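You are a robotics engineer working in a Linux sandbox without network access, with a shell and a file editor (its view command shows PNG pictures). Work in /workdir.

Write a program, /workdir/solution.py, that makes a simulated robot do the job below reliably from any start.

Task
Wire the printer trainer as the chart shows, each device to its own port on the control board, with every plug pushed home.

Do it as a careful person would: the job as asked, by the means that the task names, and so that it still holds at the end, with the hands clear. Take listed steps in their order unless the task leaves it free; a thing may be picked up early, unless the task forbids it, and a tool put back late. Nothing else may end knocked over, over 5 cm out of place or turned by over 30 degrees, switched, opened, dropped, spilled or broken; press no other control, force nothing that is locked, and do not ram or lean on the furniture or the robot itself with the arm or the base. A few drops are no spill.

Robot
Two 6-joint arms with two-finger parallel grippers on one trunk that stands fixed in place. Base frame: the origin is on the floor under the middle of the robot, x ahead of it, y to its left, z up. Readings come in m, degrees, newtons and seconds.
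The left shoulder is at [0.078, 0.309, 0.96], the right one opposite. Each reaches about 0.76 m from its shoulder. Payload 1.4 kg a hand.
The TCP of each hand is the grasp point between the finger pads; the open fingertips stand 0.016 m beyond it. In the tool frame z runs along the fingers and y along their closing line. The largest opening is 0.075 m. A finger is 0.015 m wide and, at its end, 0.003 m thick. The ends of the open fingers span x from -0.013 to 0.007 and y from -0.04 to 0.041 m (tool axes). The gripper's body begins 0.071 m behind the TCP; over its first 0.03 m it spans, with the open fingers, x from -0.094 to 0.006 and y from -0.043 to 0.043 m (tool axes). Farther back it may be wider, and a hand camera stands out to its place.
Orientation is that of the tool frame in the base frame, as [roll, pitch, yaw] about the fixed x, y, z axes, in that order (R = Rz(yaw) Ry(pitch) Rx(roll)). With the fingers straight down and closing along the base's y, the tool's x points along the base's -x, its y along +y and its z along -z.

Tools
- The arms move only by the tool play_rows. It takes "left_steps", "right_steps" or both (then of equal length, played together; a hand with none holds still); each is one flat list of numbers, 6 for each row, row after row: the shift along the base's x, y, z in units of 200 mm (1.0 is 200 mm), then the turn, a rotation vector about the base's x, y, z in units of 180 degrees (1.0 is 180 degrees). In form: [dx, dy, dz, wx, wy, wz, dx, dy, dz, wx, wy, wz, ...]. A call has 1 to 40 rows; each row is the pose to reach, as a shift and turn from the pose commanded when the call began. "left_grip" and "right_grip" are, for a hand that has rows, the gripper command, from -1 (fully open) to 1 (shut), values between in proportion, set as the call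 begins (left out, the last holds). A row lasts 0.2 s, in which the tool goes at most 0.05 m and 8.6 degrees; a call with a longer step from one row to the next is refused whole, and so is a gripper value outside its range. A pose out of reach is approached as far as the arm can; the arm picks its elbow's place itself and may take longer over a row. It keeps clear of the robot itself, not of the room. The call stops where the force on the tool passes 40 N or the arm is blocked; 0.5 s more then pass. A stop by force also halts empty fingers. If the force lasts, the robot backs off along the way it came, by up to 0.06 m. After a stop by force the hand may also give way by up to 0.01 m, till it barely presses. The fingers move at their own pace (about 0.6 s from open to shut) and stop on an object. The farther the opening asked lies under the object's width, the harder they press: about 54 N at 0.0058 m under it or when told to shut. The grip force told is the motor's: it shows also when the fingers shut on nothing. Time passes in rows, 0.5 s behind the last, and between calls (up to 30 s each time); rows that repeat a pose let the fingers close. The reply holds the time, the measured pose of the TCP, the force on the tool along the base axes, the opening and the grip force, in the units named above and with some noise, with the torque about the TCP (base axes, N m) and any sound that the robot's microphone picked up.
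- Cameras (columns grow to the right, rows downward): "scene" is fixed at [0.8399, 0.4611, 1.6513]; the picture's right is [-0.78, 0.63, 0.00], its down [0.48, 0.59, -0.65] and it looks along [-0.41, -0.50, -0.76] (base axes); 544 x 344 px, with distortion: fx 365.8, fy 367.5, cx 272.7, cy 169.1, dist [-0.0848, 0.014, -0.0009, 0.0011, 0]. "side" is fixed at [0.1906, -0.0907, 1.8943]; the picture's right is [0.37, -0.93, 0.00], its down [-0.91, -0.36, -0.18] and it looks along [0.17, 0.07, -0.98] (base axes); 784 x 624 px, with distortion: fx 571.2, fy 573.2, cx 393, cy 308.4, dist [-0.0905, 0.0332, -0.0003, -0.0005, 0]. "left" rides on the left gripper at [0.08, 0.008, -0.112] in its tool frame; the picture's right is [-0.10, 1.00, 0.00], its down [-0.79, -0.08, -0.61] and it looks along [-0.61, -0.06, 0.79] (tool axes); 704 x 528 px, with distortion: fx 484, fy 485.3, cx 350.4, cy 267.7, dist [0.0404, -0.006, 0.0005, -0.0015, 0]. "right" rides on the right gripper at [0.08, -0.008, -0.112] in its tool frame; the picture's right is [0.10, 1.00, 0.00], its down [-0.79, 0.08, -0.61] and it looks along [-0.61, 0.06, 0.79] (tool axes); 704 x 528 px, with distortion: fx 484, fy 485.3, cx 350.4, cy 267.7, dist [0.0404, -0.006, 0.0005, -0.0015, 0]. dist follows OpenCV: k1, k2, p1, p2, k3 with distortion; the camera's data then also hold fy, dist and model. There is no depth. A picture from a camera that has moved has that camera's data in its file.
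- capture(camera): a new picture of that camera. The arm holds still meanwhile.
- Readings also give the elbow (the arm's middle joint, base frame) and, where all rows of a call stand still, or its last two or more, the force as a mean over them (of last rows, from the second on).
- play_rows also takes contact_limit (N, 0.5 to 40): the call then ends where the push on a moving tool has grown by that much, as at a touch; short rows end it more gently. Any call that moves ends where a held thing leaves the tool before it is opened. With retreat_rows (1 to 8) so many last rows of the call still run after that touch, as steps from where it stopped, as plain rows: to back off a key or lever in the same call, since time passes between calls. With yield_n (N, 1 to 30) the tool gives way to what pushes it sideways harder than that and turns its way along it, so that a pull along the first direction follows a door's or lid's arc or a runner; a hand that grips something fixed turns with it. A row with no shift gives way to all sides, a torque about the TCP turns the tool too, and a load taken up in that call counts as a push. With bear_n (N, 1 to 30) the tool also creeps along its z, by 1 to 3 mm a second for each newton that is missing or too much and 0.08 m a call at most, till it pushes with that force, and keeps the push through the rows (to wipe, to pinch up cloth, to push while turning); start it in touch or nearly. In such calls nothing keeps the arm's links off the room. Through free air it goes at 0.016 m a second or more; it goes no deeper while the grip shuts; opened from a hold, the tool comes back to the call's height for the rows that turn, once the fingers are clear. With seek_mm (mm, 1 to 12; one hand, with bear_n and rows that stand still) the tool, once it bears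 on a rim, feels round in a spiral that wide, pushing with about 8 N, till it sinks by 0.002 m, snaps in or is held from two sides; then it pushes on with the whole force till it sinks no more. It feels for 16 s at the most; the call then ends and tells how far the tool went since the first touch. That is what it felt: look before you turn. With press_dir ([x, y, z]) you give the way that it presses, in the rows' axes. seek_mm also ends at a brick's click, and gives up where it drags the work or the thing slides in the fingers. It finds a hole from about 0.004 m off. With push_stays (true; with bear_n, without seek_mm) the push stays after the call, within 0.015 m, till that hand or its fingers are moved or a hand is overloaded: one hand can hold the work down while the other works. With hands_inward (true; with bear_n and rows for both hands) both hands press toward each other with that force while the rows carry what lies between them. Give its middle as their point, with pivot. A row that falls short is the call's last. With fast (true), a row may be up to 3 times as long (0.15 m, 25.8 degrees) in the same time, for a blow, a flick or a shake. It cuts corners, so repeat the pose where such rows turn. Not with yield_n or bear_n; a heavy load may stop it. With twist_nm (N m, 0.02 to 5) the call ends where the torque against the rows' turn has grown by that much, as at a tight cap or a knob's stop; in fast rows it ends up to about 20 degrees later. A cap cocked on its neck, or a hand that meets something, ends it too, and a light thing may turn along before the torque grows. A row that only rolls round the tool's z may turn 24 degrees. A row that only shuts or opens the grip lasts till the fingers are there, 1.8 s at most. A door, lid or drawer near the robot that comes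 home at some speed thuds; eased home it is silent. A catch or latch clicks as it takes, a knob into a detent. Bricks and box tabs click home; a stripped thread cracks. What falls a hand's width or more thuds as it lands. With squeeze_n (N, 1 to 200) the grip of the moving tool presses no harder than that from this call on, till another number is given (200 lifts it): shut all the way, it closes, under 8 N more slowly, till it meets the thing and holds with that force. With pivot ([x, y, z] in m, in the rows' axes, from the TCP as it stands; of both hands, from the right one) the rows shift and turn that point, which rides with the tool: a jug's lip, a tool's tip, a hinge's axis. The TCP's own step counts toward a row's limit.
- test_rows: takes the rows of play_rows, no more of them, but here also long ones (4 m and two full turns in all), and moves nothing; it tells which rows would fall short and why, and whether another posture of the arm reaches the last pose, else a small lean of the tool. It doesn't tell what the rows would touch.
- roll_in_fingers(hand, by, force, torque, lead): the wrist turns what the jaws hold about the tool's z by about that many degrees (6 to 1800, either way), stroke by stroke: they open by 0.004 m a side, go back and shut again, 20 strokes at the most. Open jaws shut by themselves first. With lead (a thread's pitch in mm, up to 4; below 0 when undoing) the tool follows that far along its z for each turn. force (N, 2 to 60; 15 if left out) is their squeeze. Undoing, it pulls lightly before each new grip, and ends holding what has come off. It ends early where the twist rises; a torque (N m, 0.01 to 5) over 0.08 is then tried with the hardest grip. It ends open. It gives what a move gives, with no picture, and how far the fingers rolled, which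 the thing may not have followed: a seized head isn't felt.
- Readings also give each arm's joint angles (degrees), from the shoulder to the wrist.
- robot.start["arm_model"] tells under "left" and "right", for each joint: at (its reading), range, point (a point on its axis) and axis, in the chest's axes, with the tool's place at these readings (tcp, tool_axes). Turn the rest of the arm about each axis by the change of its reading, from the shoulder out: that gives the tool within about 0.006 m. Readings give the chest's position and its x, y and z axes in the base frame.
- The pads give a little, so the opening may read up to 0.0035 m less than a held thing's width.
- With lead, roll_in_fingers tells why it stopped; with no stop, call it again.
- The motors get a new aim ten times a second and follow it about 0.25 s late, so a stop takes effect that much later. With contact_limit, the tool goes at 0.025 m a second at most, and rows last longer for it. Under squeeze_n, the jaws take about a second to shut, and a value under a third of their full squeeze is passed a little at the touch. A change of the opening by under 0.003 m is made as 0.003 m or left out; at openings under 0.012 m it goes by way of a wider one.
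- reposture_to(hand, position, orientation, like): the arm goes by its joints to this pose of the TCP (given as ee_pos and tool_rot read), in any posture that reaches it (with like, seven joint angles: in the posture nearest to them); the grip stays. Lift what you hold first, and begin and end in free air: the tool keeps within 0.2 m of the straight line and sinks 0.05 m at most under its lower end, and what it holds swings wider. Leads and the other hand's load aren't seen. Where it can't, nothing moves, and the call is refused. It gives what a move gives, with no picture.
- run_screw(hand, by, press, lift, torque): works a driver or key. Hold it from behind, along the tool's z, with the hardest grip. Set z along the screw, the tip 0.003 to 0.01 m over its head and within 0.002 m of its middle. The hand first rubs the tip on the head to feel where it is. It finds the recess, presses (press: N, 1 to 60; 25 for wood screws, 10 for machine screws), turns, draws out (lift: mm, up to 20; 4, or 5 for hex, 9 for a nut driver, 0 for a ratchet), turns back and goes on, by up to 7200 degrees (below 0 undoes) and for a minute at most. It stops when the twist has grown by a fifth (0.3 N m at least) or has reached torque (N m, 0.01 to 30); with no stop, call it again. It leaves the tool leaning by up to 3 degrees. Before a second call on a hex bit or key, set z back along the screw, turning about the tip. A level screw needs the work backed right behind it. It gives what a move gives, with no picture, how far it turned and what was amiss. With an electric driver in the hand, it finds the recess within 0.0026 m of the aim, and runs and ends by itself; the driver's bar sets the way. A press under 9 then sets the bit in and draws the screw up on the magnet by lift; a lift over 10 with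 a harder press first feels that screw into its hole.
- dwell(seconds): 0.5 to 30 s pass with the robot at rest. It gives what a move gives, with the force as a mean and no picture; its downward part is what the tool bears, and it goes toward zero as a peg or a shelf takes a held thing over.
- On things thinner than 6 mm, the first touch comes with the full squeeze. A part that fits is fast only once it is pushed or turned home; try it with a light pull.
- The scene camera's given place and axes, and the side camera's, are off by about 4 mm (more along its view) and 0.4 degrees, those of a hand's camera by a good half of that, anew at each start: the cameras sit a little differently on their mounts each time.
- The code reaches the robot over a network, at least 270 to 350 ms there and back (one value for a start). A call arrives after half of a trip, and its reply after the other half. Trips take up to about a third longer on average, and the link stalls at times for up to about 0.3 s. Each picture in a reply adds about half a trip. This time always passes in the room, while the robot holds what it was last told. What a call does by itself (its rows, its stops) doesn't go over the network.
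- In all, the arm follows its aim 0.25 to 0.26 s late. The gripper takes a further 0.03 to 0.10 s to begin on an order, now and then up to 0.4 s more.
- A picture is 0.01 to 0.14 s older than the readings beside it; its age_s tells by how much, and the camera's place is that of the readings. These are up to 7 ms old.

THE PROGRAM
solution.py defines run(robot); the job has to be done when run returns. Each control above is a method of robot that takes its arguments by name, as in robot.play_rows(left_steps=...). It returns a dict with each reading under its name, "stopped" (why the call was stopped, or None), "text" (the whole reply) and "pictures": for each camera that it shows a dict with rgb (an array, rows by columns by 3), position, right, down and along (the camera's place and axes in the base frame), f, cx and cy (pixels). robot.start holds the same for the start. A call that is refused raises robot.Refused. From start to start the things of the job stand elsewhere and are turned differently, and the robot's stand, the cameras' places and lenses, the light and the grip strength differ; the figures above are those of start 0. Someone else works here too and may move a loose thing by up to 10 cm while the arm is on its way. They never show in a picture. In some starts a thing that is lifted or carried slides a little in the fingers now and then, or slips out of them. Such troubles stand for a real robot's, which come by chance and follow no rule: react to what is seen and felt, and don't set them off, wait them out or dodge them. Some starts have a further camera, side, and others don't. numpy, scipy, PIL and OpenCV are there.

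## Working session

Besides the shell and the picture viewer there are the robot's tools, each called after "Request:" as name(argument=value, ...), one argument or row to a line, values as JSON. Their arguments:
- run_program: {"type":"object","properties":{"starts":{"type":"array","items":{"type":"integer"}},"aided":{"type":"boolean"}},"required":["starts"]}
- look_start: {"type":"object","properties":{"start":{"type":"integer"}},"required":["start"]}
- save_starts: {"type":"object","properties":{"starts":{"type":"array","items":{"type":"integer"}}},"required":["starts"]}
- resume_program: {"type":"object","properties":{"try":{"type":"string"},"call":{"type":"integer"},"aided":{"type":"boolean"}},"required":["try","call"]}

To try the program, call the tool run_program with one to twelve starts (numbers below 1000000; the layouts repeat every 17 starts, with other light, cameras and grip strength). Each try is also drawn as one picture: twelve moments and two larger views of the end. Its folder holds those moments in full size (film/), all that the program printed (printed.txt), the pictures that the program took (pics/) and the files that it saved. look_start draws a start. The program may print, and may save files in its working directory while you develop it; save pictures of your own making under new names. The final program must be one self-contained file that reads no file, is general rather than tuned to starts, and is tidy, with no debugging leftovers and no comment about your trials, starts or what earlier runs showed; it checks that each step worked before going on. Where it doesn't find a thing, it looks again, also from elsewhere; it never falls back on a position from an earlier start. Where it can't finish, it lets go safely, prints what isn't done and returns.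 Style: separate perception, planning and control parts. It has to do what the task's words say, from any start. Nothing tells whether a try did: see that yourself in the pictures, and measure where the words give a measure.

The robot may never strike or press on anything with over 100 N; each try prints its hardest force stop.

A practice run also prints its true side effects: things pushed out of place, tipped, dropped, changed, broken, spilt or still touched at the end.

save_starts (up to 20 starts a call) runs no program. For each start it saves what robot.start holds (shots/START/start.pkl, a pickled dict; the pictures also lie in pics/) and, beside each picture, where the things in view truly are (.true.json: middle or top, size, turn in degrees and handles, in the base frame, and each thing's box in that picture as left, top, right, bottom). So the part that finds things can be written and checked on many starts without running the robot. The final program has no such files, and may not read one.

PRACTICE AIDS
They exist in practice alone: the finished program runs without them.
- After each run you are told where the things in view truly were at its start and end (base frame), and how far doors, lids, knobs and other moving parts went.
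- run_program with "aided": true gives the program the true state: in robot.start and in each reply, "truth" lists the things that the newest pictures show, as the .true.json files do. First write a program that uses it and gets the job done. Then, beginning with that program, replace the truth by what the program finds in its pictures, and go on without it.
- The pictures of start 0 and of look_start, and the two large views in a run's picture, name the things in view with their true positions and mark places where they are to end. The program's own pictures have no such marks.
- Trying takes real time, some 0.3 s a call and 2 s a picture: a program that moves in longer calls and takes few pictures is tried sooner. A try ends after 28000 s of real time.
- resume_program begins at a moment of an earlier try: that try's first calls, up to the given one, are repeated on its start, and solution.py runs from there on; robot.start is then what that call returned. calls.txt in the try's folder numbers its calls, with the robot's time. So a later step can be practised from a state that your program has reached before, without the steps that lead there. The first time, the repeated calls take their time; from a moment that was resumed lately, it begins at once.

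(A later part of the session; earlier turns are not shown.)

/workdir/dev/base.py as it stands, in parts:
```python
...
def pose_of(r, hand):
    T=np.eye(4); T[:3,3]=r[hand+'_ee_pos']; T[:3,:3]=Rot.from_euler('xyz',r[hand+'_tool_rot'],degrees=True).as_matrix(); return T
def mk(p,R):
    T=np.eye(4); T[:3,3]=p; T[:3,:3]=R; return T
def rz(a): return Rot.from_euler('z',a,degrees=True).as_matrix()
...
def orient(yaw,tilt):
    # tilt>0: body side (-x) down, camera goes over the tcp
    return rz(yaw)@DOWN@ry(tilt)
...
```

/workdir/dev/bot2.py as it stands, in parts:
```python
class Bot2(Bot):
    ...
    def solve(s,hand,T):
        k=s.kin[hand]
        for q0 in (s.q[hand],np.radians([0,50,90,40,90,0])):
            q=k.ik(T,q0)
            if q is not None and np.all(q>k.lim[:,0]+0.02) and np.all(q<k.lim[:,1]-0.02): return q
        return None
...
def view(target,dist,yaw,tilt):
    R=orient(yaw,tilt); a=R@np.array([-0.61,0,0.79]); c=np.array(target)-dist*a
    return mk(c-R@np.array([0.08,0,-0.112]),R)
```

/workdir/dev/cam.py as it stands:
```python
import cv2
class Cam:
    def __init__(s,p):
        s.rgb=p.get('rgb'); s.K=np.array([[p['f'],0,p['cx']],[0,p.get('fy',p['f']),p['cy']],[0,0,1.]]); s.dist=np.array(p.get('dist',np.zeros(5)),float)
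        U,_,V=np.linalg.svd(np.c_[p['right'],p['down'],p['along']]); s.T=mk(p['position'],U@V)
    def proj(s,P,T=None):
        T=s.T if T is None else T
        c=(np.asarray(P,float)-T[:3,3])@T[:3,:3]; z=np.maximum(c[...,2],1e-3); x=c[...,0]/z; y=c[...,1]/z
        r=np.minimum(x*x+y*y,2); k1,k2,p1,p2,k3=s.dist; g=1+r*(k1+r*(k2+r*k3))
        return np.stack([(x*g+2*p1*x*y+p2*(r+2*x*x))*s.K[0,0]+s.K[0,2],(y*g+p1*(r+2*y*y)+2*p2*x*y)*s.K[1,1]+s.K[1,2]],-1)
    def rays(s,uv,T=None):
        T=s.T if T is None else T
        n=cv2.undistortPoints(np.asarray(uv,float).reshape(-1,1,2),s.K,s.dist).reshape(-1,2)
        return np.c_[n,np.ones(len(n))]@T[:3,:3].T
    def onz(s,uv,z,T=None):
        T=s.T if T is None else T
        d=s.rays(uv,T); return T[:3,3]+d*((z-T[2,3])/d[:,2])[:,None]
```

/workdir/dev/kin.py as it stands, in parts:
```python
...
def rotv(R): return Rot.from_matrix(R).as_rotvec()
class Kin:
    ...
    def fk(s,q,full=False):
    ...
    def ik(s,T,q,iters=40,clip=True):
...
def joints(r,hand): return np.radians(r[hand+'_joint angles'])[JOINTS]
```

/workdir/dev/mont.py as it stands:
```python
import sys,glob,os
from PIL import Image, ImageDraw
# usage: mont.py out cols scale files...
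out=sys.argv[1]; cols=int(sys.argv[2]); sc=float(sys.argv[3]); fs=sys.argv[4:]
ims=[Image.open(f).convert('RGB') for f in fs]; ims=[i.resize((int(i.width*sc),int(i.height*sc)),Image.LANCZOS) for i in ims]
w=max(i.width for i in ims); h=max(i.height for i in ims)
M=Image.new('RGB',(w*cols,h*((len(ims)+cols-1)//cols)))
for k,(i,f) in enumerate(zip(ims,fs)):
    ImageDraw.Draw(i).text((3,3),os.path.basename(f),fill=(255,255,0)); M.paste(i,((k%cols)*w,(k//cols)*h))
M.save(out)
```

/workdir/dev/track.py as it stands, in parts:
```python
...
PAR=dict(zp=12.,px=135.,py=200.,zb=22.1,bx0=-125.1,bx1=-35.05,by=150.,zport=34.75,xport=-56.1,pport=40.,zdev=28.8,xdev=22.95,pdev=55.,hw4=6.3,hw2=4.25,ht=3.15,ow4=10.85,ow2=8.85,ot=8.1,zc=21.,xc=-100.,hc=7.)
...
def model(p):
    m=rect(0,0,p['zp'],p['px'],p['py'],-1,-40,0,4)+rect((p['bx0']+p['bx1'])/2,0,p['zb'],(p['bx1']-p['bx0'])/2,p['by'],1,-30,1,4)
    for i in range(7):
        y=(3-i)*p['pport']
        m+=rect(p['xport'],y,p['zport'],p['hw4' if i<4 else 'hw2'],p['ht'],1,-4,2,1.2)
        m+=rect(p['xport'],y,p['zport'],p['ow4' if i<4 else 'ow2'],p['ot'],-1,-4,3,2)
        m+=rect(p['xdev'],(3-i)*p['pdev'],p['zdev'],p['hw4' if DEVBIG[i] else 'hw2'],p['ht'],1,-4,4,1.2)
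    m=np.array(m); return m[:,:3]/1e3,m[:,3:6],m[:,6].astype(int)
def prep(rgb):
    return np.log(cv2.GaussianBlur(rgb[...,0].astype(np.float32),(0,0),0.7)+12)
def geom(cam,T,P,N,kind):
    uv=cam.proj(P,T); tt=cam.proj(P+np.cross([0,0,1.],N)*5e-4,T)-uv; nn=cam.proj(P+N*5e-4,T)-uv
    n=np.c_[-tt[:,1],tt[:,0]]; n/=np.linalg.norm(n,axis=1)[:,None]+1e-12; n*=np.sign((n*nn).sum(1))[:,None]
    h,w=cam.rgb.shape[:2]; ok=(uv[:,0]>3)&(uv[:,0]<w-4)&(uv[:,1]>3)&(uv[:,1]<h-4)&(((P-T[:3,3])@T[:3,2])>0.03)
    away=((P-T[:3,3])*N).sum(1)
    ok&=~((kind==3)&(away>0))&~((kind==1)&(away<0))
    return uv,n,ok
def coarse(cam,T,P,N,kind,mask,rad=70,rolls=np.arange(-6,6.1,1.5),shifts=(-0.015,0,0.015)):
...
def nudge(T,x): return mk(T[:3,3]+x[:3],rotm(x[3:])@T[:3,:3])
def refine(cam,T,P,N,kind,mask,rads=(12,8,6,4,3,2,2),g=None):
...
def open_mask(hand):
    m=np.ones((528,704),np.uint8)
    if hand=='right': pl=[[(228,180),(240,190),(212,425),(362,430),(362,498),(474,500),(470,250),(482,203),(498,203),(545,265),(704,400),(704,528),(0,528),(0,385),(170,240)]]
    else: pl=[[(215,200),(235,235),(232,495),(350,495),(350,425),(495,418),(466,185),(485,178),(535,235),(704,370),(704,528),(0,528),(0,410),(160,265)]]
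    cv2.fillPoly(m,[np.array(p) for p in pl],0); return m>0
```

```bash
cd /workdir; R=$(ls -d runs/* | tail -1); head -12 $R/out.txt | cut -c1-200; python3 dev/mont.py /tmp/a.png 2 1 $(ls $R/pics/*left.png | grep -v 000_); python3 - <<E
for f in ['base','kin']: exec(open(f'dev/{f}.py').read())
np.set_printoptions(precision=2,suppress=True,linewidth=200)
L=[r for t,r in pickle.load(open('$R/log.pkl','rb')) if 'qcmd' in r][-49:]
q0=L[0]['qcmd']
for r in L: print(np.degrees(r['qcmd']-q0)[1].round(2), np.degrees(joints(r,'right')-q0)*[2,1,-1,1,1,1])
E
```

```text
 right t 3.8 err [-1.1  2.8  3.5] dq [ 0.2 -1.1  1.1 -0.8 -0.7 -0.9] q [21. 47. 56. 76. 90. 21.] F [-10.0, -2.7, -2.7] gap 0.0749 None []
 left t 7.3 err [-0.2  5.2  8.3] dq [-0.3 -1.5 -0.1  0.2  1.1  1.1] q [  1.  20.  94.  65.  60. -89.] F [0.5, -0.7, 2.1] gap 0.0749 None []
 left t 9.8 err [2.3 2.6 8.6] dq [-0.  -1.2 -0.5  1.1  1.2 -0.7] q [ 19.  29.  95.  33.  42. -60.] F [-1.4, 0.7, 1.7] gap 0.0749 None []
 right t 14.4 err [ -2.2  -1.  -10.9] dq [-0.2  2.  -0.7  0.6 -0.7  0.7] q [ 29.  41.  67.  72.  90. -61.] F [6.4, 2.9, 0.2] gap 0.017 None []
 right t 21.7 err [-3.2  3.6 -8.7] dq [ 0.4  1.7 -0.7  0.6 -0.5 -1. ] q [ 12.  30.  85.  65.  90. 102.] F [6.0, 1.5, 0.2] gap 0.017 None []
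 right t 26.2 err [0.1 0.7 4.8] dq [-0.2 -1.2  0.9 -0.6 -0.5  0.9] q [21. 47. 56. 76. 90. 21.] F [-9.5, -3.5, -2.7] gap 0.017 None []
 right t 28.7 err [0.  1.  4.1] dq [ 0.1 -1.   1.1 -0.8 -0.4 -0.9] q [26. 63. 31. 86. 90. 26.] F [-7.5, -3.1, -1.2] gap 0.017 None []
 right t 33.3 err [ -1.5  -2.8 -11.7] dq [-0.4  2.1 -0.9  0.8 -0.5  0.6] q [ 34.  49.  58.  73.  90. -56.] F [6.6, 4.2, 0.7] gap 0.017 None []
 left t 37.2 err [ 6.3 -3.4 -3.6] dq [ 0.3  0.8 -0.3 -1.  -1.1 -0.9] q [ -5.  13.  97.  70.  90. -35.] F [5.6, -0.3, 0.6] gap 0.0749 None []
 right t 39.5 err [-2.2 -3.9 -9.9] dq [-0.   2.2 -1.4  1.3  1.2  1. ] q [ 14.  38.  87.  51.  75. -76.] F [7.6, 2.7, -0.8] gap 0.017 None []
 right t 40.8 err [-2.5 -4.1 -9.6] dq [-0.2  1.9 -0.8  0.8  0.8  0.7] q [ 14.  38.  87.  51.  76. -76.] F [7.0, 0.2, -0.8] gap 0.017 None []
 right t 42.1 err [-2.2 -4.2 -8.8] dq [-0.3  1.6 -0.5  0.5  0.6  0.4] q [ 14.  38.  87.  52.  76. -75.] F [6.1, 0.4, -1.6] gap 0.017 None []
0.0 [-0.06  2.23  1.45  1.33  1.17  1.01]
0.25 [-0.06  2.13  1.05  1.03  1.07  0.91]
0.5 [-0.06  2.13  1.05  1.03  1.07  0.91]
0.75 [0.14 2.13 1.05 1.03 1.17 1.01]
1.0 [0.14 2.13 1.05 1.03 1.17 1.01]
1.25 [0.54 2.03 1.05 1.03 1.27 1.01]
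1.5 [0.54 2.13 1.05 1.03 1.27 1.01]
1.75 [0.74 2.13 1.05 1.13 1.27 1.01]
2.0 [1.14 2.13 1.05 1.43 1.37 1.41]
2.25 [1.14 2.13 1.15 1.43 1.37 1.41]
2.5 [1.54 2.13 1.65 1.93 1.57 1.61]
2.75 [1.54 2.13 1.65 2.03 1.87 1.91]
3.0 [1.94 2.13 1.65 2.03 2.07 2.21]
2.75 [1.94 2.13 1.75 2.03 2.07 2.21]
2.5 [1.94 2.13 1.75 2.03 2.07 2.21]
2.25 [1.94 2.13 1.75 2.03 2.07 2.11]
2.0 [1.94 2.13 1.75 1.93 1.97 2.11]
1.75 [1.94 2.13 1.75 2.03 1.97 2.11]
1.5 [1.74 2.03 1.75 1.93 1.87 2.11]
1.25 [1.54 2.03 1.75 1.83 1.87 2.01]
1.0 [1.34 2.03 1.75 1.83 1.87 1.71]
0.75 [1.34 2.03 1.65 1.63 1.57 1.61]
0.5 [1.34 2.03 1.45 1.33 1.57 1.61]
0.25 [1.14 2.03 1.35 1.23 1.27 1.01]
0.0 [0.74 1.83 0.75 0.83 1.07 0.71]
-0.25 [0.74 1.83 0.75 0.83 0.77 0.51]
-0.5 [-0.06  1.53  0.45  0.33  0.27  0.21]
-0.75 [-0.06  1.23 -0.05 -0.27  0.17  0.21]
-1.0 [-0.46  1.13 -0.15 -0.37 -0.03  0.01]
-1.25 [-0.46  0.73 -0.35 -0.37 -0.33 -0.69]
-1.5 [-0.86  0.53 -0.35 -0.37 -0.63 -0.99]
-1.75 [-1.06  0.43 -0.45 -0.47 -0.83 -1.19]
-2.0 [-1.06  0.13 -0.85 -0.97 -0.93 -1.29]
-2.25 [-1.26 -0.37 -1.45 -1.47 -1.13 -1.39]
-2.5 [-1.46 -0.47 -1.45 -1.57 -1.43 -1.69]
-2.75 [-1.86 -0.77 -1.85 -1.77 -1.73 -1.89]
-3.0 [-2.06 -1.07 -2.25 -2.27 -2.03 -1.89]
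-2.75 [-2.06 -1.07 -2.25 -2.37 -2.03 -1.89]
-2.5 [-2.06 -1.07 -2.25 -2.27 -2.03 -1.99]
-2.25 [-1.86 -1.07 -2.25 -2.27 -2.03 -1.89]
-2.0 [-2.06 -1.07 -2.25 -2.27 -2.03 -1.89]
-1.75 [-1.86 -1.07 -2.25 -2.27 -1.93 -1.89]
-1.5 [-1.66 -1.07 -2.25 -2.27 -1.93 -1.89]
-1.25 [-1.46 -1.07 -2.15 -1.87 -1.83 -1.79]
-1.0 [-1.46 -1.07 -2.15 -1.87 -1.83 -1.79]
-0.75 [-1.26 -1.07 -1.55 -1.27 -1.53 -1.79]
-0.5 [-1.26 -1.07 -1.55 -1.27 -1.13 -1.19]
-0.25 [-1.26 -1.07 -1.55 -1.27 -1.13 -1.19]
0.0 [-1.06 -0.97 -1.15 -0.77 -0.93 -0.99]
```

View /tmp/a.png

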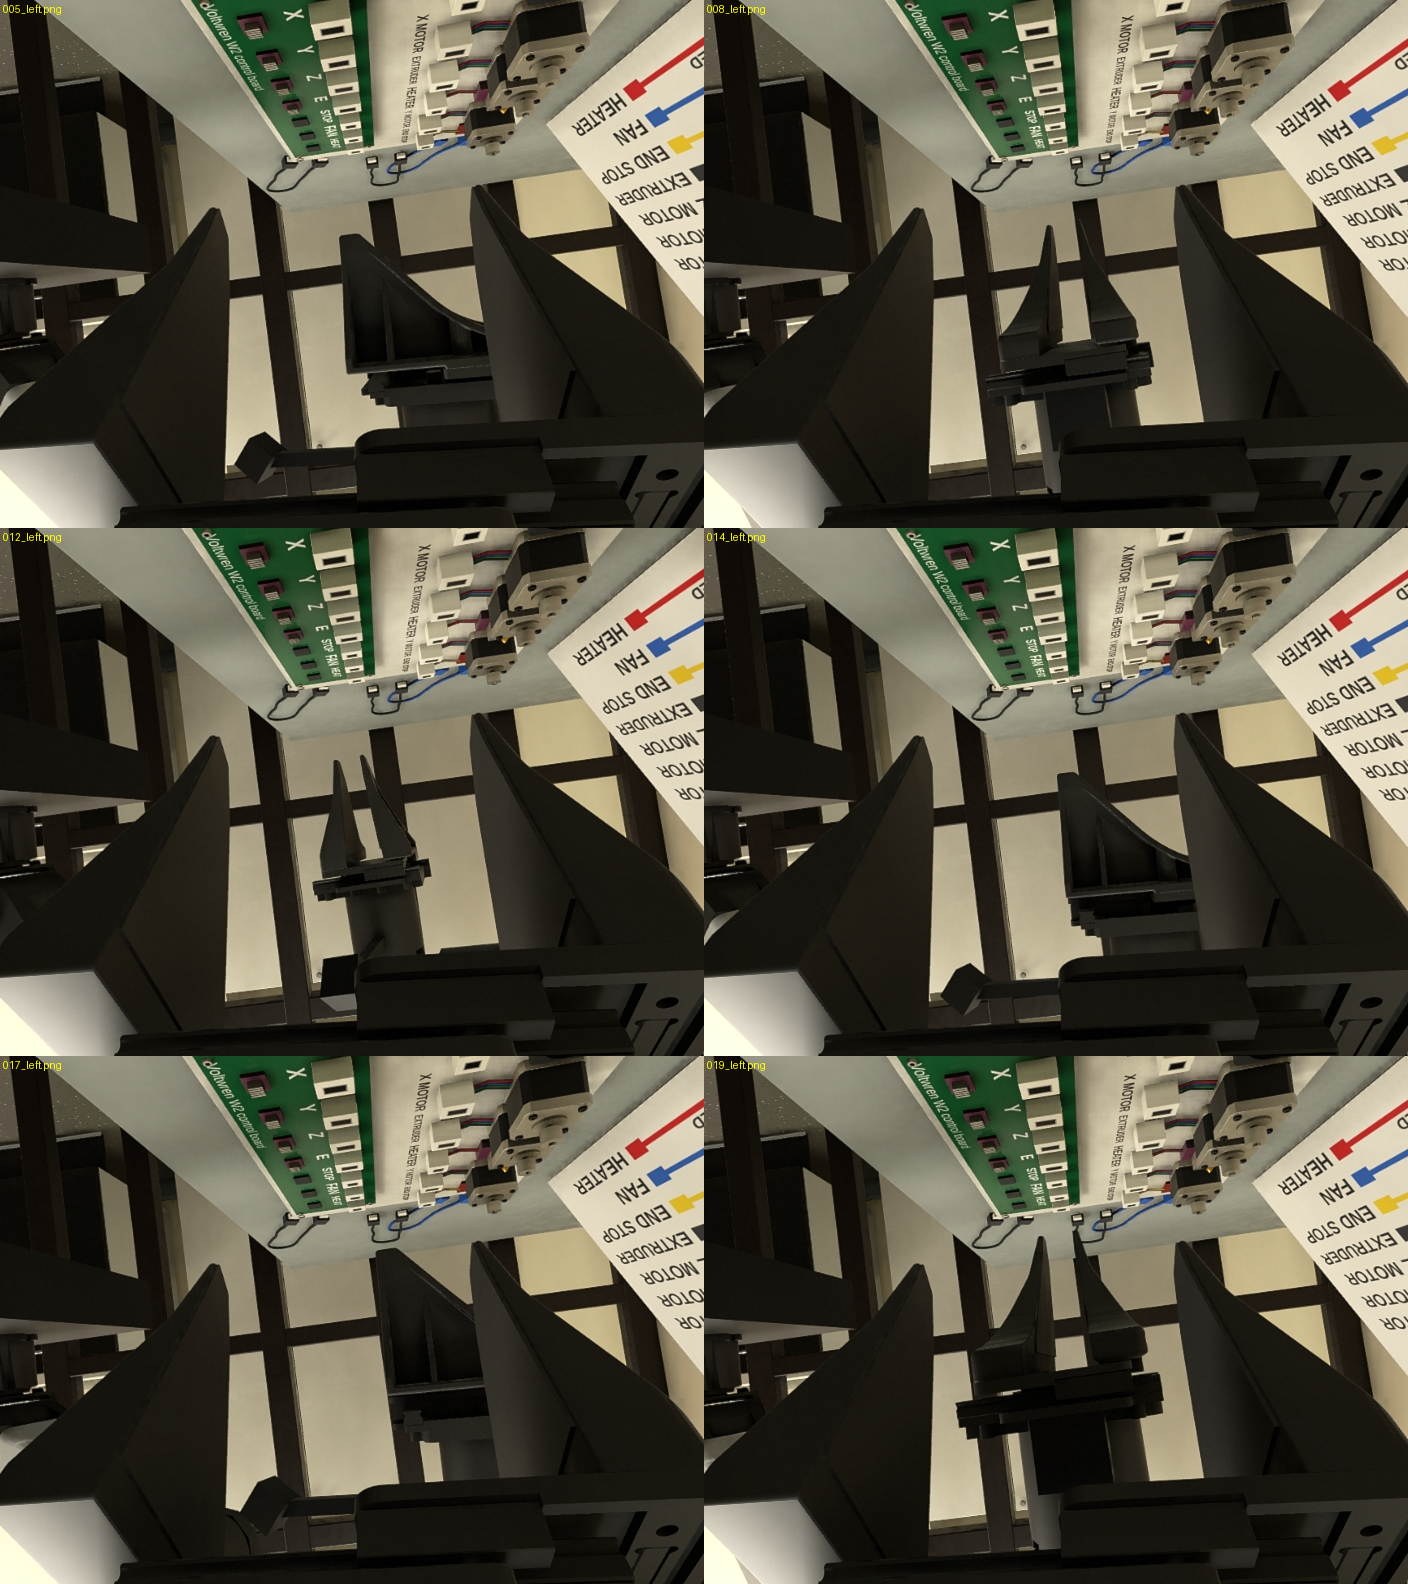

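```bash
cd /workdir; cat > dev/t7.py <<'E'
for f in ['base','kin','cam','track']: exec(open(f'dev/{f}.py').read())
from scipy.optimize import minimize
np.set_printoptions(precision=1,suppress=True,linewidth=200)
P,N,kind=model(PAR); out={}
for s in range(17):
    st=pickle.load(open(f'shots/{s}/start.pkl','rb')); line=f'{s} '; res=[]
    for cn in ['side','scene']:
        cam=Cam(st['pictures'][cn]); g=prep(cam.rgb); gx=cv2.Sobel(g,cv2.CV_32F,1,0)/8; gy=cv2.Sobel(g,cv2.CV_32F,0,1)/8
        rgb=cam.rgb.astype(float); green=(rgb[...,1]>1.35*rgb[...,0]+4)&(rgb[...,1]>1.2*rgb[...,2]+3)
        v,u=np.nonzero(green); W=cam.onz(np.c_[u,v],0.762); W=W[(W[:,0]>0.2)&(W[:,0]<0.7)&(abs(W[:,1]+0.1)<0.5)]; c=np.median(W,0)+[0.08,0,0]
        sel=kind<2; best=(0,)
        for yaw in np.arange(-16,17,2):
            for dx in np.arange(-0.03,0.031,0.004):
                for dy in np.arange(-0.1,0.1,0.004):
                    B=mk([c[0]+dx,c[1]+dy,0.74],rz(yaw))
                    if dy==-0.1: _,n,_=geom(cam,np.linalg.inv(B)@cam.T,P[sel],N[sel],kind[sel])
                    uv=np.clip(np.round(cam.proj(P[sel]@B[:3,:3].T+B[:3,3])).astype(int),0,[g.shape[1]-1,g.shape[0]-1])
                    sc=np.clip(gx[uv[:,1],uv[:,0]]*n[:,0]+gy[uv[:,1],uv[:,0]]*n[:,1],0,0.1).sum()
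                    if sc>best[0]: best=(sc,B)
        T,idx,q,n,r0=refine(cam,np.linalg.inv(best[1])@cam.T,P,N,kind,np.ones(g.shape,bool),rads=(4,3,2,2))
        B=cam.T@np.linalg.inv(T); res.append(B)
        line+=f"{cn} {B[:3,3]*1e3} {np.degrees(rotv(B[:3,:3]))} n={(abs(r0)<0.7).sum()}  "
    print(line); out[s]=res
pickle.dump(out,open('dev/trainers.pkl','wb'))
E
python3 dev/t7.py
```

```text
0 side [ 509.9 -190.4  740. ] [ 0.2 -0.5  0. ] n=452  scene [ 510.3 -189.6  754.2] [ 0.4 -0.  -0.1] n=366  
1 side [507.4   7.6 741.1] [-0.4 -0.2  0.2] n=429  scene [507.3  11.4 735. ] [0.2 0.1 0.1] n=454  
2 side [ 404.7 -240.7  738. ] [0.2 0.3 0.4] n=349  scene [ 423.5 -236.6  742.2] [ 0.3 -0.4  0.5] n=434  
3 side [ 409.9 -228.8  739.7] [0.9 0.2 0.2] n=347  scene [ 419.7 -231.5  742.6] [ 0.2 -0.8 -0.1] n=438  
4 side [ 456.2 -239.3  740.5] [-0.1 -0.1 -0.3] n=434  scene [ 464.7 -246.9  738.2] [-0.7 -0.1 -0.1] n=476  
5 side [ 509.6 -140.2  737.9] [-0.2 -0.9 -0.2] n=382  scene [ 512.2 -136.8  749.2] [-0.4 -0.8 -0.2] n=413  
6 side [405.1 -85.8 737.3] [ 0.4 -0.  -0. ] n=452  scene [409.5 -82.7 745.2] [ 0.3  0.1 -0.4] n=401  
7 side [512.8 -91.6 739.6] [-0.2  0.1  0.2] n=415  scene [508.7 -88.6 737.2] [ 1.  -0.2  0. ] n=384  
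8 side [ 404.6 -187.8  738.9] [ 0.4 -0.2 -0.1] n=459  scene [ 414.  -196.8  739.8] [-0.2 -0.6 -0.2] n=484  
9 side [ 408.4 -236.9  742.9] [ 0.7 -0.1 -0.1] n=482  scene [ 406.9 -239.   739.1] [-0.1  0.   0.2] n=422  
10 side [ 514.8 -241.4  748.9] [-0.3 -0.4 -0. ] n=296  scene [ 510.8 -243.4  743.3] [-0.  -0.2 -0.1] n=438  
11 side [ 460.1 -135.5  739.1] [ 0.6  0.1 -0. ] n=393  scene [ 461.6 -133.   748.3] [0.1 0.3 0.5] n=387  
12 side [ 406.7 -191.4  740.7] [1.  0.2 0.2] n=351  scene [ 419.2 -186.6  745.4] [ 0.5 -0.1  0.2] n=419  
13 side [ 405.4 -242.8  741.7] [ 0.2  0.7 -0.1] n=275  scene [ 411.4 -239.4  747.2] [ 0.  -0.4 -0.1] n=411  
14 side [414.5 -87.9 735. ] [-0.  -0.7  0. ] n=296  scene [412.  -89.1 748.8] [-0.1  0.   0.1] n=448  
15 side [ 457.7 -139.6  737.9] [-0.1 -0.2  0.2] n=467  scene [ 463.7 -190.5  737. ] [-0.  -1.4  0.4] n=235  
16 side [510.  -94.5 742.2] [-0.  -0.3  0. ] n=477  scene [507.4 -80.4 747.6] [-0.3 -0.2  0.5] n=366  
```

```bash
cd /workdir; cat > dev/t8.py <<'E'
for f in ['base','kin']: exec(open(f'dev/{f}.py').read())
st=pickle.load(open('shots/0/start.pkl','rb')); k=Kin(st,'right')
def reach(T):
    for q0 in ([0,50,70,60,90,80],[0,50,70,60,90,-80]):
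        q=k.ik(T,np.radians(q0),60)
        if q is not None and np.all(q>k.lim[:,0]+0.05) and np.all(q<k.lim[:,1]-0.05) and q[2]>np.radians(22): return True
    return False
G=np.array([-0.002,0,0.009])
for x,z in ((0.533,0.78),(0.454,0.786),(0.483,0.78)):
  print('x',x,'right arm: y range reachable (at z and z+0.03)')
  for yaw in (90,-90,0):
    line=f' yaw {yaw}: '
    for th in (-20,0,15,25,35,45,55):
        R=orient(yaw,-th); ys=[y for y in np.arange(-0.5,0.3,0.01) if reach(mk([x,y,z]-R@G,R)) and reach(mk([x,y,z+0.03]-R@G,R))]
        line+=f'th{th}:'+(f'[{min(ys):.2f},{max(ys):.2f}] ' if ys else 'none ')
    print(line)
print('pick: max x for given y, (yaw, tilt)')
for yaw in (90,-90):
  for tilt in (35,20,0,-20,-40):
    R=orient(yaw,tilt); line=f'yaw {yaw} tilt {tilt}: '
    for y in np.arange(-0.6,0.11,0.1):
        xs=[x for x in np.arange(0.2,0.75,0.01) if reach(mk([x,y,0.746]-R@G,R))]
        line+=f'y{y:.1f}:'+(f'[{min(xs):.2f},{max(xs):.2f}] ' if xs else 'none ')
    print(line)
E
python3 dev/t8.py
```

```text
x 0.533 right arm: y range reachable (at z and z+0.03)
 yaw 90: th-20:[-0.50,-0.20] th0:[-0.50,-0.12] th15:[-0.49,-0.05] th25:[-0.43,0.00] th35:[-0.38,0.05] th45:[-0.34,0.10] th55:[-0.30,0.15] 
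 yaw -90: th-20:[-0.40,0.00] th0:[-0.48,-0.04] th15:[-0.50,-0.11] th25:[-0.50,-0.17] th35:[-0.50,-0.22] th45:[-0.50,-0.26] th55:[-0.50,-0.31] 
 yaw 0: th-20:none th0:[-0.40,-0.20] th15:[-0.50,-0.03] th25:[-0.50,0.03] th35:[-0.50,0.08] th45:[-0.50,0.12] th55:[-0.50,0.16] 
x 0.454 right arm: y range reachable (at z and z+0.03)
 yaw 90: th-20:[-0.50,-0.09] th0:[-0.50,0.00] th15:[-0.47,0.06] th25:[-0.43,0.11] th35:[-0.38,0.16] th45:[-0.33,0.21] th55:[-0.28,0.25] 
 yaw -90: th-20:[-0.50,-0.03] th0:[-0.50,-0.08] th15:[-0.50,-0.13] th25:[-0.50,-0.17] th35:[-0.50,-0.22] th45:[-0.50,-0.27] th55:[-0.50,-0.32] 
 yaw 0: th-20:none th0:[-0.50,-0.01] th15:[-0.50,0.07] th25:[-0.50,0.11] th35:[-0.50,0.14] th45:[-0.50,0.17] th55:[-0.50,0.20] 
x 0.483 right arm: y range reachable (at z and z+0.03)
 yaw 90: th-20:[-0.50,-0.12] th0:[-0.50,-0.04] th15:[-0.48,0.03] th25:[-0.44,0.08] th35:[-0.39,0.13] th45:[-0.34,0.17] th55:[-0.29,0.22] 
 yaw -90: th-20:[-0.48,-0.02] th0:[-0.50,-0.06] th15:[-0.50,-0.12] th25:[-0.50,-0.16] th35:[-0.50,-0.21] th45:[-0.50,-0.26] th55:[-0.50,-0.31] 
 yaw 0: th-20:none th0:[-0.50,-0.06] th15:[-0.50,0.04] th25:[-0.50,0.08] th35:[-0.50,0.12] th45:[-0.50,0.16] th55:[-0.50,0.19] 
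pick: max x for given y, (yaw, tilt)
yaw 90 tilt 35: y-0.6:[0.49,0.58] y-0.5:[0.23,0.59] y-0.4:[0.20,0.58] y-0.3:[0.20,0.56] y-0.2:[0.20,0.51] y-0.1:[0.20,0.41] y-0.0:[0.20,0.21] y0.1:none 
yaw 90 tilt 20: y-0.6:[0.52,0.56] y-0.5:[0.29,0.59] y-0.4:[0.20,0.59] y-0.3:[0.20,0.58] y-0.2:[0.20,0.54] y-0.1:[0.20,0.48] y-0.0:[0.20,0.37] y0.1:none 
yaw 90 tilt 0: y-0.6:none y-0.5:[0.40,0.56] y-0.4:[0.20,0.59] y-0.3:[0.20,0.59] y-0.2:[0.20,0.57] y-0.1:[0.20,0.53] y-0.0:[0.20,0.46] y0.1:[0.20,0.35] 
yaw 90 tilt -20: y-0.6:none y-0.5:none y-0.4:[0.34,0.57] y-0.3:[0.20,0.59] y-0.2:[0.20,0.59] y-0.1:[0.20,0.57] y-0.0:[0.20,0.53] y0.1:[0.20,0.46] 
yaw 90 tilt -40: y-0.6:none y-0.5:none y-0.4:none y-0.3:[0.29,0.57] y-0.2:[0.20,0.59] y-0.1:[0.20,0.59] y-0.0:[0.20,0.57] y0.1:[0.20,0.52] 
yaw -90 tilt 35: y-0.6:[0.20,0.21] y-0.5:[0.20,0.41] y-0.4:[0.20,0.51] y-0.3:[0.20,0.56] y-0.2:[0.20,0.58] y-0.1:[0.23,0.59] y-0.0:[0.49,0.58] y0.1:none 
yaw -90 tilt 20: y-0.6:[0.20,0.37] y-0.5:[0.20,0.48] y-0.4:[0.20,0.54] y-0.3:[0.20,0.58] y-0.2:[0.20,0.59] y-0.1:[0.29,0.59] y-0.0:[0.52,0.56] y0.1:none 
yaw -90 tilt 0: y-0.6:[0.20,0.46] y-0.5:[0.20,0.53] y-0.4:[0.20,0.57] y-0.3:[0.20,0.59] y-0.2:[0.20,0.59] y-0.1:[0.40,0.56] y-0.0:none y0.1:none 
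yaw -90 tilt -20: y-0.6:[0.20,0.53] y-0.5:[0.20,0.57] y-0.4:[0.20,0.59] y-0.3:[0.20,0.59] y-0.2:[0.34,0.57] y-0.1:none y-0.0:none y0.1:none 
yaw -90 tilt -40: y-0.6:[0.20,0.57] y-0.5:[0.20,0.59] y-0.4:[0.20,0.59] y-0.3:[0.29,0.57] y-0.2:none y-0.1:none y-0.0:none y0.1:none 
```

```bash
cd /workdir; cat > dev/t9.py <<'E'
for f in ['base','kin']: exec(open(f'dev/{f}.py').read())
np.set_printoptions(precision=2,suppress=True,linewidth=200)
st=pickle.load(open('shots/0/start.pkl','rb')); k=Kin(st,'right')
for run in ['004_start0','004_start17']:
    L=[r for t,r in pickle.load(open(f'runs/{run}/log.pkl','rb')) if 'qcmd' in r and r['hand']=='right']
    E=[];Tq=[];Q=[]
    for r in L:
        q=joints(r,'right'); T,J,_=k.fk(q,True); Tq.append(J.T@np.r_[r['right_ft_force'],r['right_torque']]); E.append(q-r['qcmd']); Q.append(q)
    E=np.array(E);Tq=np.array(Tq)
    for j in range(6):
        A=np.c_[E[:,j],np.ones(len(E))]; c=np.linalg.lstsq(A,Tq[:,j],rcond=None)[0]; r=Tq[:,j]-A@c
        e=np.degrees(E[:,j]); print(j,'kp',c,'res Nm',r.std().round(3),'deg',np.degrees(r.std()/c[0]).round(2),'lag+',e[e>0].mean().round(2),e[e>0].std().round(2),'lag-',e[e<0].mean().round(2),e[e<0].std().round(2))
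print(L[-1]['text'])
E
python3 dev/t9.py
```

```text
0 kp [43.33 -0.06] res Nm 0.686 deg 0.91 lag+ 0.27 0.14 lag- -0.31 0.11
1 kp [-22.99   0.33] res Nm 0.521 deg -1.3 lag+ 1.62 0.49 lag- -1.32 0.39
2 kp [86.39  0.3 ] res Nm 1.121 deg 0.74 lag+ 0.94 0.43 lag- -1.04 0.52
3 kp [-69.05   0.4 ] res Nm 1.253 deg -1.04 lag+ 1.02 0.26 lag- -0.66 0.24
4 kp [5.74 0.01] res Nm 0.129 deg 1.28 lag+ 0.89 0.28 lag- -1.06 0.18
5 kp [2.39 0.08] res Nm 0.295 deg 7.09 lag+ 0.88 0.14 lag- -0.9 0.16
0 kp [26.87 -0.09] res Nm 0.738 deg 1.57 lag+ 0.32 0.13 lag- -0.32 0.1
1 kp [-25.26   0.24] res Nm 0.458 deg -1.04 lag+ 1.6 0.42 lag- -1.3 0.37
2 kp [123.51  -0.18] res Nm 0.711 deg 0.33 lag+ 0.93 0.4 lag- -0.73 0.22
3 kp [-79.25   0.21] res Nm 1.285 deg -0.93 lag+ 0.65 0.3 lag- -0.7 0.27
4 kp [3.78 0.01] res Nm 0.129 deg 1.96 lag+ 0.89 0.28 lag- -1.04 0.23
5 kp [3.24 0.06] res Nm 0.293 deg 5.19 lag+ 0.91 0.17 lag- -0.76 0.14
time_s: 200.8
left_ee_pos: [0.2849, 0.431, 0.9765]
left_tool_rot: [179.8, -1.2, -179.2]
left_ft_force: [0.5, 0.3, -0.1]
left_mean force: [0.15, 0.18, -0.08]
left_torque: [-0.04, 0.01, -0.01]
left_finger_gap: 0.075
left_gripper_force: 0.2
left_joint angles: [-25.7, 6.9, 0.0, 98.3, 75.8, 90.7, -24.9]
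left_elbow: [0.1068, 0.3222, 1.2221]
right_ee_pos: [0.4721, -0.2252, 0.843]
right_tool_rot: [-179.5, -15.9, -112.3]
right_ft_force: [-4.7, -1.6, 1.0]
right_mean force: [-4.74, -2.21, 0.4]
right_torque: [0.1, -0.03, -0.07]
right_finger_gap: 0.075
right_gripper_force: 0.1
right_joint angles: [19.5, 55.1, 0.0, 59.5, 75.8, 102.2, -47.2]
right_elbow: [0.283, -0.221, 1.1111]
right joints allow a turn about the tool's z of: [170.0, -70.0]
chest position: [0.0001, -0.0001, 0.9599]
chest axes: [[1.0, 0.0, 0.0], [0.0, 1.0, 0.0], [0.0, 0.0, 1.0]]
```

```bash
cd /workdir; cat > dev/t9.py <<'E'
for f in ['base','kin']: exec(open(f'dev/{f}.py').read())
from scipy.optimize import least_squares
np.set_printoptions(precision=3,suppress=True,linewidth=200)
st=pickle.load(open('shots/0/start.pkl','rb')); k=Kin(st,'right')
for run in ['004_start0','004_start17']:
    L=[r for t,r in pickle.load(open(f'runs/{run}/log.pkl','rb')) if 'qcmd' in r and r['hand']=='right']
    D=[(k.fk(joints(r,'right'),True)[1],joints(r,'right')-r['qcmd'],np.r_[r.get('right_mean force',r['right_ft_force']),r['right_torque']]) for r in L]
    def res(x):
        out=[]
        for J,e,W in D:
            tau=x[:6]*e+x[8:14]; w=np.linalg.solve(J@J.T+np.diag([x[6]**2]*3+[x[7]**2]*3),J@tau); out.append((w-W)*[1,1,1,20,20,20])
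        return np.ravel(out)
    s=least_squares(res,np.r_[80,80,80,10,10,10,0.05,0.05,np.zeros(6)]); print(s.x,s.fun.reshape(-1,6).std(0),np.std([d[2] for d in D],0))
E
python3 dev/t9.py
```

```text
[ 75.069  21.415 158.926  34.251  55.414  42.08   -0.001   6.067   0.086   2.39   -3.056   3.766   0.035  -0.407] [3.381 1.767 1.053 1.349 0.973 1.015] [6.91  2.296 0.783 0.085 0.063 0.067]
[ 20.342  24.274 158.037  -0.991  41.788  33.261  -0.001   3.24   -0.038   0.41   -0.398   0.557   0.003   0.099] [2.807 1.621 1.097 0.652 1.307 0.802] [6.963 2.252 0.775 0.078 0.063 0.073]
```

```bash
cd /workdir; cat > dev/t9.py <<'E'
for f in ['base','kin']: exec(open(f'dev/{f}.py').read())
from scipy.optimize import least_squares
np.set_printoptions(precision=3,suppress=True,linewidth=200)
st=pickle.load(open('shots/0/start.pkl','rb')); k=Kin(st,'right')
for run in ['004_start0','004_start17','005_start0']:
    L=[r for t,r in pickle.load(open(f'runs/{run}/log.pkl','rb')) if 'qcmd' in r and r['hand']=='right']
    D=[(k.fk(joints(r,'right'),True)[1],joints(r,'right')-r['qcmd'],np.r_[r.get('right_mean force',r['right_ft_force']),r['right_torque']]) for r in L]
    for name,M in [('pinvF',lambda J:np.linalg.pinv(J[:3].T)),('inv',lambda J:np.linalg.inv(J.T)[:3]),('damp.05',lambda J:np.linalg.solve(J@J.T+0.0025*np.eye(6),J)[:3]),('damp.1',lambda J:np.linalg.solve(J@J.T+0.01*np.eye(6),J)[:3]),('J3',lambda J:np.c_[np.linalg.inv(J[:3,:3].T),np.zeros((3,3))])]:
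        A=np.vstack([np.c_[M(J)*e,M(J)] for J,e,W in D]); b=np.concatenate([W[:3] for J,e,W in D]); c=np.linalg.lstsq(A,b,rcond=1e-6)[0]; print(name,c,(A@c-b).reshape(-1,3).std(0))
for J,e,W in D[-49::3]: print(np.degrees(e),W)
E
python3 dev/t9.py
```

```text
pinvF [  43.401   19.649  173.235   38.539  -21.3   -101.025    0.169    3.961   -5.587    6.427    0.294   -2.22 ] [2.787 1.605 1.447]
inv [34.805 50.033 -5.102  3.362  9.073  3.035  0.254 -0.187 -0.166 -0.141  0.104 -0.226] [2.814 1.067 1.445]
damp.05 [30.759 58.103  2.576 23.473 14.041  0.015  2.362 -0.013  0.21   0.014  0.038 -2.295] [2.418 0.854 1.238]
damp.1 [34.202 60.179 38.857 27.353  0.299 -1.954  3.129  0.336  0.698  0.34   0.085 -3.07 ] [2.808 1.103 1.245]
J3 [43.558 19.15  35.646  0.    -0.     0.    -0.043  0.376  0.593  0.     0.     0.   ] [4.115 1.904 2.36 ]
pinvF [ 17.909  13.154 211.246   6.039 -20.872 -63.229  -0.716   1.182  -1.758   1.837  -1.441   1.39 ] [2.272 1.531 0.666]
inv [28.173 36.381 18.703 -3.655  5.312  4.003  0.581  0.022 -0.131 -0.044  0.235 -0.615] [2.053 0.802 0.677]
damp.05 [31.836 43.744 31.941  6.984 -4.317  4.45  -0.477  0.061  0.028  0.002  0.322  0.429] [1.495 0.621 0.53 ]
damp.1 [ 37.851  50.599  68.841  17.785 -30.208   3.82   -1.324   0.308   0.346   0.239   0.411   1.279] [2.018 0.775 0.814]
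J3 [27.448 -4.076 92.878  0.     0.     0.    -0.047  0.317  0.08   0.     0.     0.   ] [2.567 1.673 1.605]
pinvF [ 43.09   19.917 222.825  53.609  18.832 -90.779   2.535   0.453  -1.56    1.383   5.894  -4.169] [1.643 0.614 0.643]
inv [ 31.882  28.978  27.252  -6.233  -8.413   0.716 -15.862   2.276   2.125   2.192   0.967  15.91 ] [1.755 0.624 0.661]
damp.05 [35.056 49.45  21.283 17.885 67.224  2.494  5.862 -0.054  0.109  0.105  3.436 -5.804] [1.396 0.49  0.525]
damp.1 [ 29.047  59.824  38.179  28.288 106.817   5.848  39.037  -1.615  -1.455  -1.304  11.499 -39.018] [1.565 0.702 0.73 ]
J3 [ 24.962 -19.377  97.717  -0.      0.     -0.     -0.004   0.353  -0.393   0.      0.      0.   ] [1.905 0.668 1.127]
[-0.028  2.225 -1.446  1.332  1.165  1.006] [ 7.12  1.51 -1.22 -0.12  0.04 -0.08]
[-0.303  1.375 -0.296  0.282  0.415  0.256] [ 4.1   1.2  -1.1  -0.1   0.02 -0.02]
[-0.478  0.625  0.454 -0.468 -0.235 -0.494] [ 0.8  -0.5  -1.1   0.01 -0.07  0.02]
[-0.553 -0.125  1.104 -0.818 -0.885 -0.844] [-2.2  -1.1  -0.1   0.06 -0.03  0.09]
[-0.528 -0.875  1.354 -0.968 -0.935 -0.794] [-3.9  -1.2   0.2   0.08 -0.06  0.08]
[-0.153 -0.125  0.504 -0.218 -0.185 -0.144] [ 0.2  -0.3   0.4   0.03  0.02  0.04]
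[ 0.122  0.525 -0.246  0.432  0.365  0.606] [ 2.9   1.    0.4  -0.06  0.09 -0.05]
[ 0.297  1.275 -0.896  0.882  0.815  0.856] [ 4.8   1.1  -0.9  -0.12  0.07 -0.07]
[ 0.372  1.825 -0.746  0.832  1.065  0.706] [ 7.2   1.3  -1.2  -0.11  0.09 -0.11]
[ 0.347  1.975 -0.696  0.482  0.915  0.956] [ 7.4   2.4  -1.3  -0.07  0.04 -0.09]
[ 0.322  2.025 -1.146  1.132  0.865  0.506] [ 6.7   2.6  -0.7  -0.1   0.01 -0.09]
[ 0.497  1.875 -0.796  0.782  1.115  0.856] [ 8.2   1.8  -1.2  -0.1   0.07 -0.09]
[ 0.472  1.925 -0.746  0.732  0.965  1.106] [ 6.2   2.7  -0.9  -0.09  0.04 -0.07]
[ 0.197  1.175  0.004 -0.018  0.215  0.356] [-0.1   0.3  -2.1   0.02 -0.05  0.  ]
[-0.078  0.425  0.754 -0.768 -0.435 -0.394] [-1.1  -0.3  -1.5   0.07 -0.04  0.01]
[-0.253 -0.325  0.804 -0.518 -0.785 -1.044] [-5.9  -1.   -1.    0.03 -0.08  0.09]
[-0.528 -0.975  1.154 -0.768 -0.935 -0.994] [-6.3  -1.7  -0.5   0.07 -0.09  0.09]
```

```bash
cd /workdir; cat > dev/rig.py <<'E'
LAG=np.radians([0.3,1.45,0.9,0.75,0.95,0.87]); BIAS=np.radians([0,0.15,0,0.05,-0.08,0])
GRIP=np.array([-0.002,0,0.009])
def cam_mount(hand):
    sg=1 if hand=='right' else -1
    a=np.array([-0.6095,0.061*sg,0.7905]); ri=np.array([0.0995*sg,0.995,0]); U,_,Vt=np.linalg.svd(np.c_[ri,np.cross(a,ri),a]); return mk([0.08,-0.008*sg,-0.112],U@Vt)
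inv=np.linalg.inv
def diff(A,B): return np.r_[A[:3,3]-B[:3,3],rotv(A[:3,:3]@B[:3,:3].T)]
class Rig:
    """arm with error model; state x: off6 flex6 play6 mount6 trainer4"""
    def __init__(s,robot,hand,start,B):
        s.robot=robot; s.hand=hand; s.k=Kin(start,hand); s.TC=cam_mount(hand); s.B0=B
        s.x=np.r_[np.zeros(6),np.radians([0,0.05,-0.1,0.55,0.4,0]),np.radians([0.2,0.07,0.02,0.1,0.1,0.1]),np.zeros(10)]
        s.P=np.diag(np.r_[np.radians([1.5,1.5,1.5,2.5,3,3]),np.radians([0.01,0.1,0.15,0.4,0.4,0.1]),np.radians([0.1]*6),[0.002]*3,np.radians([0.25]*3),0.006,0.006,0.004,0.007]**2)
        s.read(robot.start); s.cmd=s.q.copy(); s.log=[]
    def read(s,r):
        s.r=r; q=joints(r,s.hand); q2=s.k.ik(pose_of(r,s.hand),q,clip=False); s.q=q if q2 is None or np.abs(q2-q).max()>0.005 else (q+q2)/2
    def grav(s,q):
        T,J,P=s.k.fk(q,True); A=J[3:].T
        coms=[(P[1]+P[2])/2,(P[2]+P[3])/2,(P[3]+P[4])/2,(T@[-0.044,0,-0.11,1])[:3]]; ms=[1.47,0.98,0.47,1.0]; first=[1,2,3,5]
        return np.array([sum(m*np.cross(c-P[j],[0,0,-9.81])@A[j] for c,m,f in zip(coms,ms,first) if j<=f) for j in range(6)])
    def err(s,q,d,x=None,g=None):
        x=s.x if x is None else x; g=s.grav(q) if g is None else g
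        return x[:6]+x[6:12]*g-x[12:18]*d
    def side(s): return np.clip((s.cmd-s.q)/(0.6*LAG),-1,1)
    def B(s,x=None):
        x=s.x if x is None else x; return nudge(s.B0,np.r_[x[24:27],0,0,x[27]])
    def tool(s,q=None,d=None,x=None,g=None):
        q=s.q if q is None else q; d=s.side() if d is None else d
        return inv(s.B(x))@s.k.fk(q+s.err(q,d,x,g))
    def mount(s,x=None):
        x=s.x if x is None else x; return s.TC@nudge(np.eye(4),x[18:24])
    def solve(s,T,q0=None):
        for q0 in (s.q if q0 is None else q0,np.radians([0,50,70,60,90,80]),np.radians([0,50,70,60,90,-80])):
            q=s.k.ik(s.B()@T,q0,60)
            if q is not None:
                q=q-s.err(q,0)
                if np.all(q>s.k.lim[:,0]+0.03) and np.all(q<s.k.lim[:,1]-0.03): return q
    def look(s,first=False,mask=None):
        r=s.robot.capture(camera=s.hand); cam=Cam(r['pictures'][s.hand]); s.truth=r.get('truth'); s.cam=cam
        q=s.k.ik(cam.T@inv(s.TC),s.q,clip=False); s.q=q; d=s.side(); g=s.grav(q)
        h=lambda x:s.tool(q,d,x,g)@s.mount(x)
        T0=h(s.x); P,N,kind=MODEL; m=open_mask(s.hand) if mask is None else mask
        T=coarse(cam,T0,P,N,kind,m)[1] if first else T0
        T,idx,e,n,r0=refine(cam,T,P,N,kind,m,rads=(8,6,4,3))
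        T,idx,e,n,r0=refine(cam,T,P,N,kind,m,rads=(2,2),g=cv2.GaussianBlur(cam.rgb[...,0].astype(np.float32),(0,0),0.6)/100)
        good=np.abs(r0)<0.7; inn=np.zeros(6)
        if good.sum()>60:
            J=np.stack([((cam.proj(P[idx],nudge(T,np.eye(6)[j]*1e-5))-cam.proj(P[idx],T))*n).sum(1)/1e-5 for j in range(6)],1)[good]
            R=inv(J.T@J/1.0**2+np.eye(6)*1e2)
            for it in range(3 if first else 1):
                if it==0: x0=s.x.copy()
                Tx=h(s.x); H=np.stack([diff(h(s.x+np.eye(28)[j]*1e-6),Tx)/1e-6 for j in range(28)],1)
                S=H@s.P@H.T+R+H[:,:6]@H[:,:6].T*np.radians(0.06)**2; K=s.P@H.T@inv(S); s.x=x0+K@(diff(T,Tx)+H@(s.x-x0))
            s.P=s.P-K@S@K.T; inn=diff(T@mk([0,0,0.14],np.eye(3)),T0@mk([0,0,0.14],np.eye(3))); s.seen=T
        else: s.seen=h(s.x)
        print('look good',good.sum(),'innov mm',np.round(inn[:3]*1e3,1),'deg',np.round(np.degrees(inn[3:]),2))
        s.log.append(dict(pic=r['pictures'][s.hand],T=s.seen,mount=s.mount(),B=s.B(),truth=s.truth,gap=s.r[s.hand+'_finger_gap']))
        return cam
    def play(s,cmds,grip=None,hold=2,**kw):
        A=s.k.fk(s.cmd); out=[]; prev=s.cmd
        for c in cmds:
            e=diff(s.k.fk(c),s.k.fk(prev)); n=int(max(np.linalg.norm(e[:3])/0.042,np.linalg.norm(e[3:])/0.13,np.abs(c-prev).max()/0.15))+1
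            out+=[prev+(c-prev)*(i+1)/n for i in range(n)]; prev=c
        out+=[prev]*hold
        for i in range(0,len(out),40):
            A=s.k.fk(s.cmd); a={s.hand+'_steps':[float(v) for c in out[i:i+40] for v in diff(s.k.fk(c),A)/([0.2]*3+[np.pi]*3)]}
            if grip is not None: a[s.hand+'_grip']=grip
            r=s.robot.play_rows(**a,**kw); s.cmd=out[i:i+40][-1].copy(); s.read(r)
        extra={k:v for k,v in r.items() if k not in ('text','pictures','truth','stopped','time_s') and not k.startswith(('left_','right_','chest')) and 'allow a turn' not in k}
        if r['stopped'] or extra: print('   >>',r['stopped'],extra)
        return r
    def follow(s,qs,**kw):
        cmds=[]; at=s.q.copy(); d=np.zeros(6)
        for q in qs:
            mv=np.abs(q-at)>np.radians(0.12); d=np.where(mv,np.sign(q-at),d); at=np.where(mv,q,at); cmds.append(np.clip(at+d*LAG-BIAS,s.k.lim[:,0]+0.005,s.k.lim[:,1]-0.005))
        return s.play(cmds,**kw)
    def go(s,T,**kw):
        q=s.solve(T); assert q is not None,'unreachable'
        n=int(np.abs(q-s.q).max()/0.1)+2; r=s.follow([s.q+(q-s.q)*(i+1)/n for i in range(n)],**kw); s.report('go',T); return r
    def line(s,T,step=0.008,**kw):
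        A=s.tool(); e=diff(T,A); n=int(max(np.linalg.norm(e[:3])/step,np.linalg.norm(e[3:])/(step*8)))+1; qs=[]; q=s.q
        for i in range(n):
            q=s.solve(nudge(A,e*(i+1)/n),q); assert q is not None,'unreachable'; qs.append(q)
        r=s.follow(qs,**kw); s.report('line',T); return r
    def report(s,tag,T):
        e=diff(s.tool(),T); print(tag,'t',s.r['time_s'],'err',np.round(e[:3]*1e3,1),np.round(np.degrees(e[3:]),1),'F',s.r[s.hand+'_ft_force'],'gap',s.r[s.hand+'_finger_gap'],s.r[s.hand+'_gripper_force'],'lag',np.round(np.degrees(s.cmd-s.q),1))
    def settle(s,T,tol=0.001,n=5):
        for i in range(n):
            e=diff(T,s.tool())
            if np.linalg.norm(e[:3])<tol: return
            dq=np.linalg.solve(s.k.fk(s.q,True)[1],e); lag=s.cmd-s.q; sg=np.sign(dq); mv=np.abs(dq)>np.radians([0.05,0.07,0.1,0.12,0.15,0.4])
            push=np.maximum(lag*sg,0.85*LAG-BIAS*sg)
            s.play([np.where(mv,s.q+dq+sg*push,s.q+np.clip(lag,-0.5*LAG,0.5*LAG))],hold=1); s.report(' settle',T)
    def jaws(s,gap,hold=3,**kw):
        r=s.play([],grip=float(np.clip(1-2*gap/0.075,-1,1)),hold=hold,**kw); print('jaws',r[s.hand+'_finger_gap'],r[s.hand+'_gripper_force']); return r
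MODEL=model(PAR)
def at(p,R,pt=GRIP): return mk(np.array(p)-R@pt,R)
def shift(T,d): return mk(T[:3,3]+d,T[:3,:3])
def plugs(rig,near,n=1):
    L=sorted([t for t in rig.truth if 'plug' in t['name']],key=lambda t:np.linalg.norm(np.array(t['centre'])-near))
    return [(t['centre'],t['yaw'],t['tilt']) for t in L[:n]]
E
cat > dev/e5.py <<'E'
import sys
def run(robot):
    sys.stdout=open('out.txt','w',buffering=1)
    B=mk([0.51,-0.19,0.74],np.eye(3)); a=Rig(robot,'right',robot.start,B)
    try:
        a.go(shift(a.tool(),[0.05,0.1,-0.04]))
        for t,d,yaw,tilt in [((-0.05,0,0.025),0.3,0,0),((-0.03,-0.08,0.025),0.26,80,-10),((-0.03,0,0.025),0.28,0,-20),((-0.03,-0.1,0.025),0.26,-80,-10),((-0.03,-0.13,0.025),0.25,-90,20)]:
            a.go(view(t,d,yaw,tilt),hold=3); a.look(True)
        R=orient(-90,30); p=np.array([0.472,-0.471,0.7465])-B[:3,3]; T=at(p,R)
        a.go(shift(T,[0,0,0.05])); a.look(); a.jaws(0.032)
        a.line(shift(T,[0,0,0.018])); a.settle(shift(T,[0,0,0.018])); a.look()
        a.line(shift(T,[0,0,0.002]),step=0.004); a.settle(shift(T,[0,0,0.002]),0.0015); a.look()
        a.jaws(0,hold=6); a.look()
        a.line(shift(T,[0,0,0.06])); a.look(); print(plugs(a,p+B[:3,3],3)); robot.capture(camera='side')
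        S=np.array([0.02295,-0.11,0.0286])
        a.line(at(S+[0,-0.03,0.08],orient(-90,-10)),step=0.02); a.look()
        a.line(at(S+[0,0,0.06],orient(-90,-55)),step=0.02); a.look(); robot.capture(camera='side'); robot.capture(camera='scene')
        print(plugs(a,S+B[:3,3],3))
    finally:
        pickle.dump(a.log,open('log.pkl','wb')); a.robot=None; a.log=[]; pickle.dump(dict(x=a.x,P=a.P,cmd=a.cmd),open('state.pkl','wb'))
E
cat > dev/mk.sh <<'E'
cd /workdir; cat dev/base.py dev/kin.py dev/bot2.py dev/cam.py dev/track.py dev/rig.py "$@" > solution.py
E
sh dev/mk.sh dev/e5.py
```

```text
(no output)
```

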